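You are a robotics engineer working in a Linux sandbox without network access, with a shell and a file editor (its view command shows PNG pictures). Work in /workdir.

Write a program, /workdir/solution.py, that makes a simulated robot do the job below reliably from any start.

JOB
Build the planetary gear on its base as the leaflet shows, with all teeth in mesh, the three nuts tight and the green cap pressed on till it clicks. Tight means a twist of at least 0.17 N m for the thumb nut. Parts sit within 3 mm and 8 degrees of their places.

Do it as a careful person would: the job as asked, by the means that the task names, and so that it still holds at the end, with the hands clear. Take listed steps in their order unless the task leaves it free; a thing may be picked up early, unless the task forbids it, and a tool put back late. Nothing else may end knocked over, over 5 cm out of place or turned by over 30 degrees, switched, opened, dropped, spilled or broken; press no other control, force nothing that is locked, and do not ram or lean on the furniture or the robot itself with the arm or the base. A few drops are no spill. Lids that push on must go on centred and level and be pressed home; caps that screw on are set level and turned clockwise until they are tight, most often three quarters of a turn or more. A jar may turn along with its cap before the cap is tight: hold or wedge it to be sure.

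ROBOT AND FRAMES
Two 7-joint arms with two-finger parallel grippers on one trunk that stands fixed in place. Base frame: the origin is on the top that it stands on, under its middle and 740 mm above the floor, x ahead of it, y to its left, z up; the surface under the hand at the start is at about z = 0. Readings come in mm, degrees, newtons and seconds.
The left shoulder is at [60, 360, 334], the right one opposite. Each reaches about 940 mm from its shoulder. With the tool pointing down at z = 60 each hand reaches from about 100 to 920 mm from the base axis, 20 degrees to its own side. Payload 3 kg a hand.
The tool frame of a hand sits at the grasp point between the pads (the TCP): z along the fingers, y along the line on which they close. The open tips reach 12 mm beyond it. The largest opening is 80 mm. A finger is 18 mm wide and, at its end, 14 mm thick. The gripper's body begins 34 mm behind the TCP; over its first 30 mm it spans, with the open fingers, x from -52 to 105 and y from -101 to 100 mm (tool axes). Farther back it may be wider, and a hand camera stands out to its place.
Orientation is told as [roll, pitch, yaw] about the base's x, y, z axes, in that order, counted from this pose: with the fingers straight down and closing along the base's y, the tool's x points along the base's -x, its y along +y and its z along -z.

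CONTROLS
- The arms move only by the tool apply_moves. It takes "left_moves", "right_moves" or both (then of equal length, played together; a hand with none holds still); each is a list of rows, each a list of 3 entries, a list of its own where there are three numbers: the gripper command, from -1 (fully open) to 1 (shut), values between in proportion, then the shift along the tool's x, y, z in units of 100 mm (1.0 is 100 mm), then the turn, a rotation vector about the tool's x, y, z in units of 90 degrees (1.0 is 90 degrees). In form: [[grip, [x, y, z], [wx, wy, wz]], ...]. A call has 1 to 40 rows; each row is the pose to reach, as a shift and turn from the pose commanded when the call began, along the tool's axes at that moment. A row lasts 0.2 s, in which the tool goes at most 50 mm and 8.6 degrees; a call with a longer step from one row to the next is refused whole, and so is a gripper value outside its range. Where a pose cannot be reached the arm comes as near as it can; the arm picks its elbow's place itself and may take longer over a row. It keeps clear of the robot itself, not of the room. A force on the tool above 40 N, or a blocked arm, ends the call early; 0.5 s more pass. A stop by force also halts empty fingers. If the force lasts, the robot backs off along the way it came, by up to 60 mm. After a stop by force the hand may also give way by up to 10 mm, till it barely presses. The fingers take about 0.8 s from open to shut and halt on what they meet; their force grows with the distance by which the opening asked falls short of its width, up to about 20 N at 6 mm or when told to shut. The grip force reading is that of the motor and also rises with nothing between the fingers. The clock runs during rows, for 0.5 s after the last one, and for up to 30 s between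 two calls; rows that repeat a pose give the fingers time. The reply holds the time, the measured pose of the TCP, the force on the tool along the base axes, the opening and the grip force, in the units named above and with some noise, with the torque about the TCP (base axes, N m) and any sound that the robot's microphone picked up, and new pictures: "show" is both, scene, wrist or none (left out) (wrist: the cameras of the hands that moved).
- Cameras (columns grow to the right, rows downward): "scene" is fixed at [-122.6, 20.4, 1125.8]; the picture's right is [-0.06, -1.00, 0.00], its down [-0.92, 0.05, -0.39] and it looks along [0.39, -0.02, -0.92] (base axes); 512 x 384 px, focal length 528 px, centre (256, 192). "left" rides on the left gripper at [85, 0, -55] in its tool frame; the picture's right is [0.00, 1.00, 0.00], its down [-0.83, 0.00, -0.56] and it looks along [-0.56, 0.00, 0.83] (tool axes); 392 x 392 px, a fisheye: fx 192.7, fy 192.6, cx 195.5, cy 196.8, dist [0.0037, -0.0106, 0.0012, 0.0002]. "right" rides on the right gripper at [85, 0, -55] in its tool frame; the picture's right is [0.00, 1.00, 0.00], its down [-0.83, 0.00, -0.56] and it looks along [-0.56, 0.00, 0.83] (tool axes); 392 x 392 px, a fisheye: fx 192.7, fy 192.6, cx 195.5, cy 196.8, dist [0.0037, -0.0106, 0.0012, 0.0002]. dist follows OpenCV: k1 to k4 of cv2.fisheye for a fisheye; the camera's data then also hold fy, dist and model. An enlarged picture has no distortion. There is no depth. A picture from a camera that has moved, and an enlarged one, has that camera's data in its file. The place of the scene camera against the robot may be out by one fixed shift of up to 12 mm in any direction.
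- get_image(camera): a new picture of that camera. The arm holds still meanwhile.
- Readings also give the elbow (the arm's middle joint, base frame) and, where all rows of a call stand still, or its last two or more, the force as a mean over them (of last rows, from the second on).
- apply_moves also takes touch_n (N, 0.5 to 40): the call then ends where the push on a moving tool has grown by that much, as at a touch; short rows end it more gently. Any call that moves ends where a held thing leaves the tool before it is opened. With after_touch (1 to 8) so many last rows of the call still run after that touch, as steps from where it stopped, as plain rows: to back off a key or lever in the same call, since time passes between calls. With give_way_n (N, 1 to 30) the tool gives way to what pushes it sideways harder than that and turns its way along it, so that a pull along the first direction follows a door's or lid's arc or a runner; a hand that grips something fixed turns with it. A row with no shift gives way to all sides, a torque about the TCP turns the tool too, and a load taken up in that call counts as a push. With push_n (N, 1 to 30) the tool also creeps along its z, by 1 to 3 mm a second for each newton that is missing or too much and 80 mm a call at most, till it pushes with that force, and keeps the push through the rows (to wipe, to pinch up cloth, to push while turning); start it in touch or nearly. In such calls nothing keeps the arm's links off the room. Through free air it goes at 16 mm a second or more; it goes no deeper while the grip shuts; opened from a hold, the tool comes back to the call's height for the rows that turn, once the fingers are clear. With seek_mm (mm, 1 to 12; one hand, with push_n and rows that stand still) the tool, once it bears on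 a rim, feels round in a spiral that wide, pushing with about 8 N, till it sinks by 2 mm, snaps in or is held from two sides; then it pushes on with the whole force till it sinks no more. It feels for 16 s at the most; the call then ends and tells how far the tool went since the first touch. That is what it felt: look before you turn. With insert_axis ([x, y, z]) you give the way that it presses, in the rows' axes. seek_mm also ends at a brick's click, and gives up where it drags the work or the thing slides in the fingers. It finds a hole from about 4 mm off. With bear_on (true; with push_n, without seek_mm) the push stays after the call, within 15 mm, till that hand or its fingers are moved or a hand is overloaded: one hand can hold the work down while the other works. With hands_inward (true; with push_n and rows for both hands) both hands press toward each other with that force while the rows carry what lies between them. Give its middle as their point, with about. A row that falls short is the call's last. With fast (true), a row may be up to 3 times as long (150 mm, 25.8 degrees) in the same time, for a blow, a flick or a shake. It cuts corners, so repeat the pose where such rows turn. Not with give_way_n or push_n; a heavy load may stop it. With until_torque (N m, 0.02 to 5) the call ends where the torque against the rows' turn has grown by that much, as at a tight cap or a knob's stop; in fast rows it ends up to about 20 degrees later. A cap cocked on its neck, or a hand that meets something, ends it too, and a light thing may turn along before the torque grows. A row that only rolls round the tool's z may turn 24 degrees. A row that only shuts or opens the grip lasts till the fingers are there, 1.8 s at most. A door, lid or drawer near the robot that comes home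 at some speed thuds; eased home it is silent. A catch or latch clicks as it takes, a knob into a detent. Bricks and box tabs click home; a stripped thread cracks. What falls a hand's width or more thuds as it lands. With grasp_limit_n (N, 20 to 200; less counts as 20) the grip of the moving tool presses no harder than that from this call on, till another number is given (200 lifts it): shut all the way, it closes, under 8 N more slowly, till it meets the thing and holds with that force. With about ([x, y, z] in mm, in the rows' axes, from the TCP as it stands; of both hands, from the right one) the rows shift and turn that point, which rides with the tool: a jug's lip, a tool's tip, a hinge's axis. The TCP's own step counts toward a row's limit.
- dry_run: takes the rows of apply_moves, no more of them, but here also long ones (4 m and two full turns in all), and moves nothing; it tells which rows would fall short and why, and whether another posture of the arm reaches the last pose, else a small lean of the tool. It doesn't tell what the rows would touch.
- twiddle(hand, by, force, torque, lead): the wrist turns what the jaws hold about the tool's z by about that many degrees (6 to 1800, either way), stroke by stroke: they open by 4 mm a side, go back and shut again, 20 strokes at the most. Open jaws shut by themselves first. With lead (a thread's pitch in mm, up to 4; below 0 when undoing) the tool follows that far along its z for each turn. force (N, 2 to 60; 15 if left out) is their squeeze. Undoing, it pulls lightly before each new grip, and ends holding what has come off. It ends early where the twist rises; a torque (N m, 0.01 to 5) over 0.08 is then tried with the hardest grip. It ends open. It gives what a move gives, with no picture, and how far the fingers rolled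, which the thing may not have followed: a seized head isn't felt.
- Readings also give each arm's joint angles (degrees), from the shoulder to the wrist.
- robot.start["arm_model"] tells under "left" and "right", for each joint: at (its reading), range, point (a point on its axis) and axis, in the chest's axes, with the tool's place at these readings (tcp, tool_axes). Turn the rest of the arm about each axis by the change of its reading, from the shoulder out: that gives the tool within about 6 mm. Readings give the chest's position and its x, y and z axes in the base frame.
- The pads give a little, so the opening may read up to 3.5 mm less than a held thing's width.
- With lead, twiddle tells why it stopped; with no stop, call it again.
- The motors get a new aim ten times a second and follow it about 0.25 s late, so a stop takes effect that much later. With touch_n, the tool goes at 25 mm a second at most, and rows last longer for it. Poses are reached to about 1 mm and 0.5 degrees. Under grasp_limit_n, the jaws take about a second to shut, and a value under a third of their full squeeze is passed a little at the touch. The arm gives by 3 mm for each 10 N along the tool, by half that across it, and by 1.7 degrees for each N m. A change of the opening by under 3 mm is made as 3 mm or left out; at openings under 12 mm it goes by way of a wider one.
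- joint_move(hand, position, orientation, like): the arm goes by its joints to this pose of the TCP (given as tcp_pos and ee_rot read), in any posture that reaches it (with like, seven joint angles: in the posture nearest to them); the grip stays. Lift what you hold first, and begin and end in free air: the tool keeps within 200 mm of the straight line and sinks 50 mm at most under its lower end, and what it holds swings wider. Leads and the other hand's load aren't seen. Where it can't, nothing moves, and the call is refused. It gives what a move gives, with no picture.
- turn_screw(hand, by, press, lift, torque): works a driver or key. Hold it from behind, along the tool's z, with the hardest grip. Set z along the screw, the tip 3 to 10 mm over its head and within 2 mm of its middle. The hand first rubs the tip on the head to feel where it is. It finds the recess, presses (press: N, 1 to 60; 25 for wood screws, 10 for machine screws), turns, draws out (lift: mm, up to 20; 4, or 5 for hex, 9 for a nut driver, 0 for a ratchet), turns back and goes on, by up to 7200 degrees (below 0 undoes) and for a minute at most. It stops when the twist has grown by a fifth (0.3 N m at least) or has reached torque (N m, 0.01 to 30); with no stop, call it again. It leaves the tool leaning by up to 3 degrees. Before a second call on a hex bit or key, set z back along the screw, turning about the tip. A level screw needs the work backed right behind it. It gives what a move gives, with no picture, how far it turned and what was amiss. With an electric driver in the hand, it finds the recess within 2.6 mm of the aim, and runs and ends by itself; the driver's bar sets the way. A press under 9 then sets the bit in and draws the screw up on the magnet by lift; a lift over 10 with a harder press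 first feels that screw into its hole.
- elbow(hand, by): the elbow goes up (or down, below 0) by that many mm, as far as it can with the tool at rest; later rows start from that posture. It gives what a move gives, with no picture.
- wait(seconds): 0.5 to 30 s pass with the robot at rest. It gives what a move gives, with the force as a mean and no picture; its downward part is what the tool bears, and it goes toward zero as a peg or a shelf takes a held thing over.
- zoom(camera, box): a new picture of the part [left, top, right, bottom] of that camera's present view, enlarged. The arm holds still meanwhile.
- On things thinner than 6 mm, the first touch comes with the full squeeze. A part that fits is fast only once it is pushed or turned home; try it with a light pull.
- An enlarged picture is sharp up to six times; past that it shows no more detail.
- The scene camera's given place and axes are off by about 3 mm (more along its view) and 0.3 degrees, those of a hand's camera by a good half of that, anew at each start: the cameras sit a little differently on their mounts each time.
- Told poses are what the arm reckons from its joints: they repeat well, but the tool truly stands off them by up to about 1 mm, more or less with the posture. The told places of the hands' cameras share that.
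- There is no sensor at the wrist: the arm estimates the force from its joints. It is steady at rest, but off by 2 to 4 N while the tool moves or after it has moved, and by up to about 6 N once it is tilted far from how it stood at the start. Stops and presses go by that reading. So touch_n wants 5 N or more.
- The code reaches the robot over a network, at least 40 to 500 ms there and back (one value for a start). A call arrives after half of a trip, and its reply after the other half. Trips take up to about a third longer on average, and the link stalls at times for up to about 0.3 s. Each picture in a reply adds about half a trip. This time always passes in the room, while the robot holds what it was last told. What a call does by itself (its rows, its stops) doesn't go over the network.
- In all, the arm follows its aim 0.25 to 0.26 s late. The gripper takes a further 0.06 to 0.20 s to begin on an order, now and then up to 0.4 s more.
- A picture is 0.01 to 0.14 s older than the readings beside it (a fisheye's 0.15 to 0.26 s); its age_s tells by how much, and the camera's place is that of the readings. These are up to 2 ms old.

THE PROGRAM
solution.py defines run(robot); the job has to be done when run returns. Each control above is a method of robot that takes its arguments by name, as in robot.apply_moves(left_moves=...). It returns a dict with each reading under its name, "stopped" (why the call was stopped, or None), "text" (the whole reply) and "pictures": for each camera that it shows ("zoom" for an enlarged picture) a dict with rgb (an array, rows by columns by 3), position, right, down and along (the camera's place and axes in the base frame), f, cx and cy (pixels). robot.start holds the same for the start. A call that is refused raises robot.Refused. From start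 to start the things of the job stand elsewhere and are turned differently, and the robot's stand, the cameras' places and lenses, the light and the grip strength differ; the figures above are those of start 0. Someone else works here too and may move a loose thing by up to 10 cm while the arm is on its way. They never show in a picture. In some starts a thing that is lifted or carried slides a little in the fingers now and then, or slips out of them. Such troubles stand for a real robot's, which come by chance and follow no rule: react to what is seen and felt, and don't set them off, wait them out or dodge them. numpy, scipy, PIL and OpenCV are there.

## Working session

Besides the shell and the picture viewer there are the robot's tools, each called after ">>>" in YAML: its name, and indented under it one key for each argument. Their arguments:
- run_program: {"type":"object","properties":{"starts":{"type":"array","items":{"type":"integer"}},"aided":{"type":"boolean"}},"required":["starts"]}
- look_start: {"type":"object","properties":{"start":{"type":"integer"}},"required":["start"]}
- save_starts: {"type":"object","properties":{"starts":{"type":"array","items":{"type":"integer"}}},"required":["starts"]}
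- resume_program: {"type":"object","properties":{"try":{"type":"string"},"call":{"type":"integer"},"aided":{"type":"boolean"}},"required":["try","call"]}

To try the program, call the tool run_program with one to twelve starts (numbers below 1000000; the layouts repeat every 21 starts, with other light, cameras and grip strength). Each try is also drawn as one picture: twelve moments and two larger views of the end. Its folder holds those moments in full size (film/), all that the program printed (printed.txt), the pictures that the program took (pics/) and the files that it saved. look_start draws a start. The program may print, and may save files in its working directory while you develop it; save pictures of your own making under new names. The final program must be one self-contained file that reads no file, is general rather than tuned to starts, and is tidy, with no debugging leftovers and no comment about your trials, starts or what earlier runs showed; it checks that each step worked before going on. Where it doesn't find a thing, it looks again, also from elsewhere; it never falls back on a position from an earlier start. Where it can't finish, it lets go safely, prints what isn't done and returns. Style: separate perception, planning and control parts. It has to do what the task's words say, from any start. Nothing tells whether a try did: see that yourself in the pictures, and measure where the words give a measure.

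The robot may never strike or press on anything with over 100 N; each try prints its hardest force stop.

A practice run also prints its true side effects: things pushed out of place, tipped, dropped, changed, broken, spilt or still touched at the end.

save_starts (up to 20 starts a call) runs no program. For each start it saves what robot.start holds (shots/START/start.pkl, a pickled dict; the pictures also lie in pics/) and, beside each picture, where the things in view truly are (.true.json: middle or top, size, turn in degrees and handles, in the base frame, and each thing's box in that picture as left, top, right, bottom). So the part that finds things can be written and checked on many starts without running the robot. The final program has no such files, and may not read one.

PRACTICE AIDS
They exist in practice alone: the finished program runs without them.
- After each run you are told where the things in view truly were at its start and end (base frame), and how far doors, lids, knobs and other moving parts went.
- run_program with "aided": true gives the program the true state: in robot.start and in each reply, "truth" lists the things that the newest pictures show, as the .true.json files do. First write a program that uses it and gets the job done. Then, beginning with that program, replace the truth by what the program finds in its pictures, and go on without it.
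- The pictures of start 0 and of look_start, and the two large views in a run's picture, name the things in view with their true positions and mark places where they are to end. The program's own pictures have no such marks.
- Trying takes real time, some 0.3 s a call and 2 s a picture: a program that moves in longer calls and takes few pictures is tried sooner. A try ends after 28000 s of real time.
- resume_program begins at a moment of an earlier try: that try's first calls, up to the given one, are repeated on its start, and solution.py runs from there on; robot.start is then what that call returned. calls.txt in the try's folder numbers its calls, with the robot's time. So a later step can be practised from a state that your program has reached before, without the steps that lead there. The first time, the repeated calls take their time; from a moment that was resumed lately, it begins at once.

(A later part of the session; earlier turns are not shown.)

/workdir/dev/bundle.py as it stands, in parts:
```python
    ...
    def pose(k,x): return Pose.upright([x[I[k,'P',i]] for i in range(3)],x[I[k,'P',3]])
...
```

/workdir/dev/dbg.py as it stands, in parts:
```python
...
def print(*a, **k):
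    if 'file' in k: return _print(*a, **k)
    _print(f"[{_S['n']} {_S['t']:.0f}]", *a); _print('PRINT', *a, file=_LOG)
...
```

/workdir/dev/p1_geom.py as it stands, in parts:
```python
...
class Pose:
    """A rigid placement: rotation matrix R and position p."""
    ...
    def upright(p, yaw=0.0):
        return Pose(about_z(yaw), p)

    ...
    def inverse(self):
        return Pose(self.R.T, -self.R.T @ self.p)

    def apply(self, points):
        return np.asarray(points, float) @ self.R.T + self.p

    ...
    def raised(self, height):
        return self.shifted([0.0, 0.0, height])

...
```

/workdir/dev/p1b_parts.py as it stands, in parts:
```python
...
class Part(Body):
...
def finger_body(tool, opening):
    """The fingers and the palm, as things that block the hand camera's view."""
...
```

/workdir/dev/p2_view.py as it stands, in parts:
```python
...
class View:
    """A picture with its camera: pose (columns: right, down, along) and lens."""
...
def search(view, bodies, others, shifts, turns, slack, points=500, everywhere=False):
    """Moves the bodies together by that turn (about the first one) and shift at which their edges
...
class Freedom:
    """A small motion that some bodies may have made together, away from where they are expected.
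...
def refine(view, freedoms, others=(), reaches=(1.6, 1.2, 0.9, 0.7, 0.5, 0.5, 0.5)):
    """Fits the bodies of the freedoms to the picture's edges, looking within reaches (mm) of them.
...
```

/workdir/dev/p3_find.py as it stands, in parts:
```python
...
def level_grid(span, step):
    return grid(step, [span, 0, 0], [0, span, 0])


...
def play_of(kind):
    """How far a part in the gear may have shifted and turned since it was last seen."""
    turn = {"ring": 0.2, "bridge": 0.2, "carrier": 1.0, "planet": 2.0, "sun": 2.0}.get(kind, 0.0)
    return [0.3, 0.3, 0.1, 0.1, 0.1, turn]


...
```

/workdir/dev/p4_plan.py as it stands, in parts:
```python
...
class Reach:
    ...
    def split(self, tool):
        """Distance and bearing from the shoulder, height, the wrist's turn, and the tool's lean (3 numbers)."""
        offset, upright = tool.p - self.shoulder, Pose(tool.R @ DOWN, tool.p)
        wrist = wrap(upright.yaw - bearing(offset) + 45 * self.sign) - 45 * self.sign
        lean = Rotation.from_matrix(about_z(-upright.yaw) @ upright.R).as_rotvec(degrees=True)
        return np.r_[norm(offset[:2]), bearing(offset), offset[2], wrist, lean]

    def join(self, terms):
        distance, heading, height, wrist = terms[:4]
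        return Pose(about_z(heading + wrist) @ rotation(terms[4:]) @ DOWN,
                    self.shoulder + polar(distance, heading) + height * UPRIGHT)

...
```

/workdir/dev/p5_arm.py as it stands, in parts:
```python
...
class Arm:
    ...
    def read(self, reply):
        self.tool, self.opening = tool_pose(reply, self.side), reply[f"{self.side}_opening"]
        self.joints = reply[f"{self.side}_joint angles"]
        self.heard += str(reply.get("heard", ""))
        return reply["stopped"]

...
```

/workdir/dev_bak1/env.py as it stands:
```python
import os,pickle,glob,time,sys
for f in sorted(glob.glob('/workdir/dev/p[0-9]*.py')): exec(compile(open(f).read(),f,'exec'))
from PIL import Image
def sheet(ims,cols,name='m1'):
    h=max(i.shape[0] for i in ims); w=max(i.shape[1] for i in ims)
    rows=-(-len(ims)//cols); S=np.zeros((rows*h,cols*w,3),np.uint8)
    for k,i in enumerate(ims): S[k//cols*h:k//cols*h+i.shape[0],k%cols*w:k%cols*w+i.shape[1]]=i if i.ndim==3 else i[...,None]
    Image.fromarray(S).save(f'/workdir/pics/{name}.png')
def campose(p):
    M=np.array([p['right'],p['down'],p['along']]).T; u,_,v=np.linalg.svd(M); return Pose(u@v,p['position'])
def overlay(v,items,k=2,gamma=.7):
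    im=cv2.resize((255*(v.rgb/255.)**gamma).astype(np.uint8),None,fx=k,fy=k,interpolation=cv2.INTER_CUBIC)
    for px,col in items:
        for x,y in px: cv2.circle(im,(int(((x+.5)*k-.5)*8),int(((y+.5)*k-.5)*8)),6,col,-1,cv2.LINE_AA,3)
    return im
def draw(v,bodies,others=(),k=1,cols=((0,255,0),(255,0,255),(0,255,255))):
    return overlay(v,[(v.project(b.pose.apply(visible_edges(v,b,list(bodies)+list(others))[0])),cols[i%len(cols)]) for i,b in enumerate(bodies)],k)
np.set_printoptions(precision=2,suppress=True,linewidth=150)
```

```bash
cd /workdir; grep -l "left the tool" runs/*/*.txt; grep -h "left the tool" runs/0{00,01,02,03,04,05,06,07,08,09,10,11}*/*.txt | cut -c1-200 | head; ls runs; grep -h SIGHT runs/01[5-7]*/log.txt | awk '{k[$4]=k[$4]" "$6} END{for(x in k) print x,k[x]}'; ls runs/016_start14 | tr '\n' ' ' | cut -c1-1500; grep -E "DROP|TRUTH" runs/016_start14/log.txt | cut -c1-250; python3 -c "
import pickle,glob
f=sorted(glob.glob('runs/016_start14/D*.pkl'))[0]; d=pickle.load(open(f,'rb')); print(type(d), d.keys() if hasattr(d,'keys') else d)
d=pickle.load(open('runs/017_start25/L0062_sight_carrier.pkl','rb')); print(d['pic']['rgb'].shape,d['pic']['f'],d['pose'])"; cat /tmp/x5.py; cat /tmp/mk_x4.py | head -80
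```

```text
runs/012_start0/log.txt
runs/012_start0/printed.txt
runs/017_start25/log.txt
runs/017_start25/printed.txt
002_start0
003_start0
004_start0
005_start0
006_start1
006_start12
006_start5
006_start9
007_start0
008_start0
009_start0
009_start1
009_start9
010_start0
011_start0
012_start0
012_start1
012_start9
013_start9
014_start9
015_start9
016_start10
016_start13
016_start14
016_start16
016_start2
016_start3
016_start4
016_start6
016_start7
017_start25
017_start29
017_start31
017_start39
cap  1.00 1.00 1.00 1.00 1.00
wheel  0.79 0.80 0.85 0.85 0.85 0.82
nut  0.92 0.99 0.98 0.98 0.93 0.94 0.96 0.96 0.98 1.00 0.95 0.98 0.51 0.86 0.95 0.98 0.94 0.98 0.97 0.98
ring  0.79 0.82 0.81 0.81 0.78 0.78 0.84 0.80 0.80 0.80
bush  0.98 0.96 0.96 0.97 0.96 0.98
carrier  0.95 0.97 0.82 0.90 0.96 0.26 0.26 0.31 0.27 0.94 0.94 0.95 0.95 0.95 0.94
bridge  0.94 0.90 0.91 0.92 0.92
sun  0.88 0.99 0.98 0.99 0.98 0.90 0.95 0.91 0.86 0.98 0.87 0.99 0.98
planet  0.94 0.98 0.98 0.97 0.92 0.93 0.95 0.94 0.96 0.99 0.97 0.93 0.97 0.93 0.92 0.91 0.92 0.94 0.94 0.98 0.96 0.97 0.96 0.96 0.95 0.98 0.90 0.98 0.95 0.90 0.96 0.91 0.95 0.96 0.96 0.98 0.97 0.96 0.94 0.97 0.97 0.96 0.95 0.97 0.96 0.97
D0029.pkl D0048.pkl D0067.pkl D0084.pkl D0101.pkl D0118.pkl D0135.pkl D0154.pkl D0172.pkl D0190.pkl D0207.pkl D0226.pkl D0245.pkl D0261.pkl D0277.pkl D0294.pkl D0314.pkl D0331.pkl L0005_survey.jpg L0005_survey.pkl L0006_survey.jpg L0006_survey.pkl L0010_check.jpg L0010_check.pkl L0017_sight_planet.jpg L0017_sight_planet.pkl L0027_drop_planet.jpg L0027_drop_planet.pkl L0029_drop_planet.jpg L0029_drop_planet.pkl L0036_sight_nut.jpg L0036_sight_nut.pkl L0046_drop_nut.jpg L0046_drop_nut.pkl L0048_drop_nut.jpg L0048_drop_nut.pkl L0055_sight_sun.jpg L0055_sight_sun.pkl L0065_drop_sun.jpg L0065_drop_sun.pkl L0067_drop_sun.jpg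 L0067_drop_sun.pkl L0072_sight_bush.jpg L0072_sight_bush.pkl L0082_drop_bush.jpg L0082_drop_bush.pkl L0084_drop_bush.jpg L0084_drop_bush.pkl L0089_sight_cap.jpg L0089_sight_cap.pkl L0099_drop_cap.jpg L0099_drop_cap.pkl L0101_drop_cap.jpg L0101_drop_cap.pkl L0106_sight_planet.jpg L0106_sight_planet.pkl L0116_drop_planet.jpg L0116_drop_planet.pkl L0118_drop_planet.jpg L0118_drop_planet.pkl L0123_sight_nut.jpg L0123_sight_nut.pkl L0133_drop_nut.jpg L0133_drop_nut.pkl L0135_drop_nut.jpg L0135_drop_nut.pkl L0142_sight_sun.jpg L0142_sight_sun.pkl L0152_drop_sun.jpg L0152_drop_sun.pkl L0154_drop_sun.jpg L0154_drop_sun.pkl L0161_sight_wheel.jpg L0161_sight_wheel.pkl L0170_drop_wheel.jpg L0170_drop_wheel.pkl L0172_drop_wheel.jpg L0172_drop_wheel.pkl L0178_sight_planet.jpg L0178_sight_planet.pkl L0188_drop_planet.jpg L0188_drop_planet.pkl L0190_drop_planet.jpg L0190_drop
[0 0] DROP EXPERIMENT 14
[24 50] DROP planet 1a from [342.49 434.06   0.  ] released at [349.55 423.87  33.01] speed [  63. -106.    3.]
[43 82] DROP nut a from [ 437.74 -460.34    0.  ] released at [ 448.23 -145.67   81.3 ] speed [-77. 184.  45.]
[62 116] DROP sun 1 from [414.46 341.82   0.  ] released at [420.47 257.06  40.7 ] speed [ -23. -215.    0.]
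[79 140] DROP bush from [463.57 288.8    0.  ] released at [447.6  207.37  45.32] speed [ -72. -200.    0.]
[96 167] DROP cap from [416.59 472.07   0.  ] released at [416.02 472.41  37.4 ] speed [ 28. -64.   0.]
[113 196] DROP planet 2a from [338.35 339.17   0.  ] released at [364.19 259.08  40.84] speed [  20. -210.   15.]
[130 221] DROP nut b from [456.52 399.9    0.  ] released at [449.08 314.22  40.96] speed [ -50. -197.   50.]
[149 253] DROP sun 2 from [ 364.7  -466.15    0.  ] released at [ 410.45 -225.55   49.05] speed [-46. 202.  34.]
[168 288] DROP wheel from [529.49 358.16   0.  ] released at [524.35 314.58  98.09] speed [ -24. -124.  159.]
[185 318] DROP planet 1b from [ 307.51 -376.22    0.  ] released at [ 316.76 -383.14   49.51] speed [ 89. -73.   0.]
[202 344] DROP nut c from [407.32  12.59   0.  ] released at [406.17  12.59 102.34] speed [ 0.  0. 63.]
[221 381] DROP planet 2b from [240.66 344.88   0.  ] released at [253.82 345.69  50.14] speed [135.  11.   0.]
[240 415] DROP carrier 1 from [ 437.68 -179.77    0.  ] released at [ 438.34 -179.19   41.  ] speed [-28.  59.   0.]
[256 444] DROP planet 1c from [ 210.38 -419.47    0.  ] released at [ 246.22 -443.08   49.11] speed [ 167. -132.   -0.]
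[272 469] DROP planet 2c from [ 213.72 -314.53    0.  ] released at [ 213.69 -314.53   41.58] speed [ 0.  0. 42.]
[289 495] DROP bridge from [ 451.88 -332.07    0.  ] released at [ 435.09 -204.82   54.57] speed [-75. 199.  22.]
[309 534] DROP carrier 2 from [380.97 208.67   0.  ] released at [377.27 169.68  48.73] speed [ -39. -196.    0.]
[326 561] DROP ring 1 from [ 248.49 -169.19    0.  ] released at [ 248.53 -169.03   95.14] speed [ 0.  0. 60.]
<class 'dict'> dict_keys(['name', 'at', 'things', 'new', 'base', 'leaflet', 'loose'])
(392, 392, 3) 528.9 (array([[ 0.99723438,  0.06039393,  0.04331476],
       [ 0.07429811, -0.82454415, -0.56089816],
       [ 0.00184008,  0.56256513, -0.82675092]]), array([320.25680908,  78.71392949, 142.90384752]))

import os as _os
LAUNCH=_time.time()
def _two_views(job,arm,spot,tag):
    arm.grip=-1.0
    if arm.aim.p[2]<170: job.go(arm,arm.aim.raised(170-arm.aim.p[2]))
    for wrist in (-50,40):
        off=spot-arm.reach.shoulder
        job.go(arm,arm.reach.join([np.clip(norm(off[:2]),330,560),bearing(off),190,wrist-30*arm.reach.sign,0,0,0]))
        _shot(tag,arm.look(),[],[],[])
@_wrap(Job,'fill')
def _(f,self,slots):
    _log('WALL',round((_time.time()-LAUNCH)/60,1),'cpu',round(_time.process_time())); f(self,slots)
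@_wrap(Job,'recover')
def _(f,self):
    if self.held and not self.held[0].holds(self.held[2].width):
        arm,part=self.held[:2]; self.held=None
        _log('NATURAL DROP',part.kind,'tool',arm.tool.p,'picked at',part.pose.p)
        _two_views(self,arm,arm.tool.p*[1,1,0],'drop_'+part.kind)
    f(self)
import pickle,time,sys
drop={}
for s in map(int,sys.argv[1:]):
    d=pickle.load(open(f'/workdir/shots/{s}/start.pkl','rb')); drop[s]=(list(d['left_tcp_pos']),list(d['right_tcp_pos']))
open('/tmp/x4.py','w').write(f'''
LAUNCH={time.time()}; DROP={drop!r}
'''+r'''
import os as _os
def _wall(): return (_time.time()-LAUNCH)/60
_log('WALL start', round(_wall(),1), _os.getcwd(), _os.getpid(), _os.cpu_count())
if abs(_wall())>180: STOP_AT='planet 1'; LAUNCH=_time.time()
_ga=_Proxy.__getattr__
def _ga2(s,name):
    call=_ga(s,name)
    def timed(**kw):
        if _wall()>90: raise SystemExit
        r=call(**kw)
        if r.get('truth'): _S['truth']=r['truth']
        return r
    return timed
_Proxy.__getattr__=_ga2
@_wrap(Job,'fill')
def _(f,self,slots):
    _log('WALL',round(_wall(),1),'cpu',round(_time.process_time())); f(self,slots)
def _things():
    t=_S.get('truth') or []
    return t['things'] if isinstance(t,dict) else t
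def _two_views(job,arm,spot,tag):
    """close views of a spot from two sides"""
    arm.grip=-1.0
    if arm.aim.p[2]<170: job.go(arm,arm.aim.raised(170-arm.aim.p[2]))
    seen={}
    for wrist in (-50,40):
        off=spot-arm.reach.shoulder
        pose=arm.reach.join([np.clip(norm(off[:2]),330,560),bearing(off),190,wrist-30*arm.reach.sign,0,0,0])
        job.go(arm,pose)
        view=arm.look(); _shot(tag,view,[],[],[])
        for t in _things(): seen[t['name'],tuple(t['centre'])]=t
    return list(seen.values())
@_wrap(Job,'recover')
def _(f,self):
    if self.held and not self.held[0].holds(self.held[2].width):
        arm,part=self.held[:2]; self.held=None
        _log('NATURAL DROP',part.kind,'tool',arm.tool.p,'picked at',part.pose.p)
        for t in _two_views(self,arm,arm.tool.p*[1,1,0],'drop_'+part.kind): _log('   TRUTH',t['name'],t['centre'],t['size'],t['yaw'],t['tilt'])
    f(self)
NAMES={'bush':'bush','planet':'planet gear','sun':'sun','nut':'nut','cap':'cap','wheel':'wheel','carrier':'carrier','bridge':'bridge','ring':'ring'}
def _drops(robot,seed):
    job=Job(robot); rng=np.random.default_rng(seed); job.survey(); table=job.table
    job.inspect(job.use("left" if table.base.pose.p[1] > -30 else "right"))
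    table.goal=lambda slot: table.base.pose@slot.pose
    slots={s.name:s for step in job.steps for s in step}
    for name in ['planet 1a','nut a','sun 1','bush','cap','planet 2a','nut b','sun 2','wheel','planet 1b','nut c','planet 2b','carrier 1','planet 1c','planet 2c','bridge','carrier 2','ring 1']:
        try:
            plan=job.fetch([slots[name]]); arm,part,grip,in_tool=job.held; origin=part.pose
            over=(plan.goal@in_tool.inverse()).raised(plan.slot.entry+21 if plan.slot else 30)
            boxes=np.vstack([hand_boxes(arm.opening),load_box(part,arm.aim)])
            poses,start=[],arm.aim
            for leg in arm.reach.route(arm.aim,over,boxes,surface_of(table.things(but=part))):
                poses+=paced([start]+leg,44.0,7.8); start=leg[-1]
            k=int(rng.integers(2,max(3,len(poses)-6))); poses=(poses+[start]*3)[:min(k+4,40)]
            while arm.aim.apart(poses[-1])[1]>160: poses=poses[:-1]
            k=min(k,len(poses)-2)
            rows=arm.rows(poses); arm.grip=1-grip.opening(15)/40
            for row in rows[arm.side+'_moves'][k:]: row[0]=arm.grip
            arm.read(robot.apply_moves(**rows)); arm.aim=arm.tool; job.held=None
            at=(poses[k]@in_tool).p
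            _log('DROP',name,'from',origin.p,'released at',at,'speed',np.round((poses[k+1].p-poses[k].p)*5))
            things=_two_views(job,arm,at*[1,1,0],'drop_'+part.kind)
            known=[p.pose.p[:2] for p in table.loose if p is not part]
            new=[t for t in things if NAMES[part.kind] in t['name'] and min(norm(np.array(t['centre'][:2])-q) for q in known)>(14 if part.shape.radius>40 else 6)]
            for t in new: _log('   LANDED',t['name'],t['centre'],t['size'],t['yaw'],t['tilt'],'away',round(norm(np.array(t['centre'][:2])-at[:2])))
            _pk.dump(dict(name=name,at=at,things=things,new=new,base=_P(table.base.pose),leaflet=_P(table.leaflet.pose),loose=[(p.kind,p.shape is not None and [k for k,v in SHAPES.items() if v is p.shape][0],_P(p.pose)) for p in table.loose if p is not part]),open(f"D{_S['n']:04d}.pkl",'wb'))
            part.pose=Pose.upright([*new[0]['centre'][:2],max(0,new[0]['centre'][2]+new[0]['size'][2]/2-part.shape.height)] if new else at*[1,1,0],0); part.kind='dropped'
        except Trouble as e:
            print('trouble',name,e)
            if job.held: job.held[0].open_to(80); job.held=None
            job.put_away()
    job.withdraw(); job.survey()
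_run2=_rungrep: runs/000*/*.txt: No such file or directory
grep: runs/001*/*.txt: No such file or directory
```

```bash
cd /workdir/dev; cat > /tmp/z1.py <<'E'
exec(open('/workdir/dev/env.py').read())
import re
def load(f):
    d=pickle.load(open(f,'rb')); v=View(d['pic'],Pose(*d['pose'])); return d,v
res={}
for run in ['016_start13','017_start29','017_start31','017_start39']:
    log=open(f'/workdir/runs/{run}/log.txt').read()
    for f in sorted(glob.glob(f'/workdir/runs/{run}/L*_held_*.pkl')):
        d,v=load(f); n=int(os.path.basename(f)[1:5]); kind=f.split('_')[-1][:-4]
        side=re.search(r'\[%d \d+\]   (?:zoom|get_image) \{.camera.: .(\w)'%n,log).group(1)
        tool=Pose(*d['fingers'][0]); held=Part(d['after'][-1][0],Pose(*d['after'][-1][1]))
        row=[]
        for sz,st,dz in ((0.5,0.1,0),(0.15,0.1,0.3),(0.15,0.03,0.3),(0.05,0.03,0.3)):
            bodies=[Part(k,Pose(*p).raised(dz)) for k,p in d['before'][:-1]]; base=bodies[0]; old=base.pose
            others=[finger_body(tool,d['fingers'][1]),held]
            target=old.inverse().apply(held.pose.p*[1,1,0]+[0,0,held.pose.p[2]-16])
            search(v,bodies,others,level_grid(2.5,0.7),[np.eye(3)],0.4)
            whole=Freedom(bodies,[1.5,1.5,sz,st,st,0.6],base.pose.raised(40))
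            refine(v,[whole]+[Freedom([p],play_of(p.kind),p.pose) for p in bodies[1:]],others)
            fitted=base.pose; lev=Pose.upright([*fitted.apply([0,0,40])[:2],fitted.p[2]],fitted.yaw)
            m=lev.apply(target)-old.apply(target); m[2]+=dz
            row.append(np.r_[m,(m@tool.R)[:2]])
        res.setdefault((run,side),[]).append((kind,np.array(row)))
        if kind=='nut': print(run,n,side,' | '.join(' '.join(f'{x:5.2f}' for x in r) for r in row))
allr=[]
for k,v in res.items():
    a=np.array([r for _,r in v]); dev=a-a.mean(0); allr.append(dev)
    print(k,len(v),'mean',a.mean(0)[0,:3],'sd xy',np.sqrt((dev[:,:,:2]**2).sum(-1).mean(0)),'mean tool x',a[:,:,3].mean(0),'sd',a[:,:,3].std(0))
dev=np.vstack(allr); print(np.sqrt((dev[:,:,:2]**2).sum(-1).mean(0)))
E
time python3 /tmp/z1.py
```

```text
016_start13 423 r -0.34 -0.68 -0.08  0.63 -0.42 | -0.28 -0.64  0.25  0.56 -0.41 | -0.54 -0.88  0.42  0.91 -0.49 | -0.49 -0.85  0.33  0.85 -0.49
016_start13 464 l -0.49  0.07  0.57  0.42 -0.27 | -0.45  0.05  0.50  0.38 -0.26 | -0.36 -0.00  0.49  0.27 -0.23 | -0.31 -0.04  0.35  0.21 -0.23
016_start13 503 l -0.60  0.77  0.90  0.98  0.03 | -0.64  0.75  0.62  0.99 -0.02 | -0.21  0.52  0.85  0.54  0.17 | -0.06  0.31  0.39  0.28  0.15
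017_start29 451 r -0.67 -0.47 -0.16  0.79 -0.21 | -0.82 -0.52  0.04  0.94 -0.21 | -0.69 -0.46  0.03  0.81 -0.19 | -0.83 -0.50  0.24  0.95 -0.19
017_start29 491 r -2.36 -1.29  1.01  2.64  0.54 | -1.57 -1.39  0.26  2.10 -0.05 | -1.16 -1.24  0.27  1.69 -0.20 | -1.18 -1.25  0.29  1.71 -0.20
017_start29 523 l -0.87  0.56  0.08  0.99 -0.31 | -0.87  0.56  0.16  0.99 -0.31 | -0.68  0.68  0.12  0.96 -0.08 | -0.75  0.76  0.26  1.06 -0.08
017_start29 591 l  0.12  0.81  0.45  0.78  0.25 |  0.15  0.63  0.46  0.60  0.25 |  0.18  0.75  0.63  0.71  0.30 |  0.19  0.58  0.36  0.54  0.29
017_start31 418 l -0.43  0.19  0.16  0.45 -0.13 | -0.47  0.23  0.24  0.51 -0.12 | -0.63  0.42 -0.03  0.75 -0.09 | -0.77  0.56  0.23  0.95 -0.07
017_start31 461 r -0.88 -1.15  0.42  1.41 -0.30 | -0.84 -1.12  0.39  1.36 -0.31 | -0.83 -1.17  0.37  1.39 -0.36 | -0.80 -1.15  0.32  1.36 -0.36
017_start39 467 l  0.05  0.21  0.13  0.09  0.20 |  0.02  0.25  0.22  0.15  0.20 |  0.17  0.09  0.37 -0.07  0.17 |  0.20  0.06  0.32 -0.11  0.17
017_start39 511 r -1.17 -0.46  0.85  1.19  0.41 | -0.88 -0.19  0.64  0.80  0.42 | -0.91 -0.43  0.68  0.98  0.26 | -0.77 -0.31  0.40  0.79  0.26
017_start39 567 l  1.37  0.33  0.58  0.34  1.36 |  0.68  0.26  0.56  0.26  0.68 |  0.82  0.03  0.46  0.04  0.82 |  0.95 -0.08  0.33 -0.07  0.95
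('016_start13', 'l') 14 mean [-0.17  0.2   0.42] sd xy [0.54 0.52 0.52 0.5 ] mean tool x [0.35 0.37 0.36 0.34] sd [0.23 0.22 0.17 0.16]
('016_start13', 'r') 10 mean [-0.05 -0.38  0.43] sd xy [0.58 0.55 0.61 0.6 ] mean tool x [0.25 0.22 0.25 0.21] sd [0.51 0.47 0.51 0.48]
('017_start29', 'l') 8 mean [0.08 0.07 0.05] sd xy [0.87 0.77 0.76 0.78] mean tool x [0.2  0.36 0.34 0.43] sd [0.61 0.5  0.52 0.49]
('017_start29', 'r') 10 mean [-0.16 -0.29  0.31] sd xy [1.06 0.86 0.77 0.77] mean tool x [0.44 0.49 0.55 0.59] sd [0.9  0.68 0.51 0.5 ]
('017_start31', 'l') 7 mean [-0.29 -0.5   0.32] sd xy [0.7  0.73 0.81 0.84] mean tool x [-0.18 -0.14 -0.11 -0.13] sd [0.53 0.48 0.54 0.58]
('017_start31', 'r') 10 mean [-0.26 -0.04  0.51] sd xy [0.94 0.92 0.92 0.95] mean tool x [0.18 0.19 0.24 0.16] sd [0.83 0.77 0.77 0.8 ]
('017_start39', 'l') 11 mean [0.44 0.11 0.18] sd xy [0.49 0.55 0.68 0.82] mean tool x [-0.06  0.06  0.06  0.06] sd [0.42 0.55 0.63 0.75]
('017_start39', 'r') 8 mean [-0.53 -0.19  0.25] sd xy [0.78 0.71 0.78 0.77] mean tool x [0.61 0.57 0.7  0.79] sd [0.42 0.34 0.39 0.37]
[0.75 0.7  0.73 0.75]
real	1m19.868s
user	2m12.869s
sys	0m0.695s
```

```bash
cd /workdir; python3 - <<'E'
import re,glob
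sup={}
for d in sorted(glob.glob('runs/01[5-7]*')):
    L=open(d+'/log.txt').read().split('\n'); name=None
    for i,l in enumerate(L):
        m=re.search(r'PLAN (\w+ ?\w*?) (left|right)',l)
        if m: name=m.group(1)
        if 'WALL' in l and name and '|' in L[i-1]+'|' and i>2:
            m=re.search(re.escape(name.replace('planet ','p'))+r' ([\d.]+) \((.*?)\) (\S+)',L[i-1])
            if m: sup.setdefault(name.split()[0],[]).append(m.group(1))
for k,v in sup.items(): print(k,' '.join(v))
E
grep -h "GEAR" -A1 runs/017_start39/log.txt | tail -3 | cut -c1-600; sed -n '/def press_home/,/def fill/p' dev/p6_job.py; cat /tmp/t1.py | head -50; cat truth.py | head -40; ls shots/0 shots/0/pics
```

```text
bush 0.75 0.79 0.87 0.75 0.74
carrier 0.84 0.79 0.86 0.72 0.75 0.78 0.75 0.79
ring 0.77 0.69 0.73 0.70 0.79 0.74 0.77 0.74
planet 0.81 0.81 0.80 0.84 0.83 0.85 0.84 0.81 0.88 0.87 0.89 0.84 0.88 0.83 0.79 0.87 0.86 0.88 0.79 0.85 0.81 0.86 0.81 0.82
sun 0.74 0.73 0.75 0.69 0.77 0.78 0.74 0.64
bridge 0.81 0.75 0.82 0.81
wheel 0.77 0.69
--
[685 1234] GEAR cpu 0.7 base 0.62 [293.81  -9.95   2.06] yaw 0.03 tilt 0.16 moved [-0.2   0.16  0.06]
[685 1234]        ring 1 0.53 (1.3,0.2) -0.2 | p1a 0.47 (-0.3,-0.1) -0.0 | p1b 0.59 (1.0,-0.4) 0.2 | carrier 2 0.81 (1.3,1.4) 0.3 | ring 2 0.59 (1.1,0.9) 0.1 | p2c 0.71 (1.4,0.5) 0.9 | p2a 0.77 (1.3,1.1) 0.8 | p2b 0.78 (1.3,0.6) 0.5 | bridge 0.76 (1.0,0.8) 0.2 | nut a 0.50 (-0.1,-0.6) 0.0 | nut c 0.88 (1.2,-0.2) 0.0 | nut b 0.90 (0.9,0.3) -0.0 | wheel 0.83 (0.2,0.4) -0.4 | cap 0.91 (-0.1,0.3) -0.0
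    def press_home(self, arm, cap):
        """Presses on the cap with the shut fingers until it clicks."""
        arm.grip = 1.0
        yaw = Pose(arm.aim.R @ DOWN, arm.aim.p).yaw
        above = Pose(about_z(yaw) @ DOWN, cap.pose.p).raised(cap.shape.height + TIP + 10)
        arm.glide(above.raised(12))
        for _ in range(3):
            arm.glide(above)
            arm.feel(above.raised(-12), 2.0, 6.0)
            arm.press(29.0)
            if "snap" in arm.heard or "click" in arm.heard:
                return
        self.doubts.append("the cap was not heard to click")

    def fill(self, slots):
import sys; sys.path.insert(0,'/workdir/dev')
from env import *
print(eased(0.3,2),eased(5.2,2),eased(3,0), np.diff(np.r_[0,274*eased(274/22,2)]).round(1), np.diff(np.r_[0,eased(0,2)]))
for f in sorted(glob.glob('/workdir/runs/016_start13/S*.pkl')):
    T,P,names,steps=load_state(f)
    slots=next([s for s in st if s not in T.built] for st in steps if any(s not in T.built for s in st))
    plans=P.direct(slots,[p for p in T.loose if p.kind==slots[0].kind],['left','right'])
    if not plans: print(f[-9:],'no direct'); continue
    p=plans[0]; boxes=np.vstack([hand_boxes(p.grip.width),load_box(p.part,p.grasp)])
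    t0=time.time(); legs=P.reaches[p.side].route(p.grasp,p.release.raised(p.slot.entry+21),boxes,surface_of(T.things(but=p.part)),True)
    print(f[-9:],slots[0].name,round(time.time()-t0,1),[round(q.p[2]-p.grasp.p[2]) for l in legs for q in l])
import json,glob,pickle
def truth(s):
    T={}
    for f in glob.glob(f'/workdir/shots/{s}/pics/*.true.json'):
        for t in json.load(open(f))['things']:
            T[(t['name'],tuple(t['centre']))]=t
    return list(T.values())
shots/0:
pics
start.pkl

shots/0/pics:
000_left.json
000_left.png
000_left.true.json
000_right.json
000_right.png
000_right.true.json
000_scene.json
000_scene.png
000_scene.true.json
```

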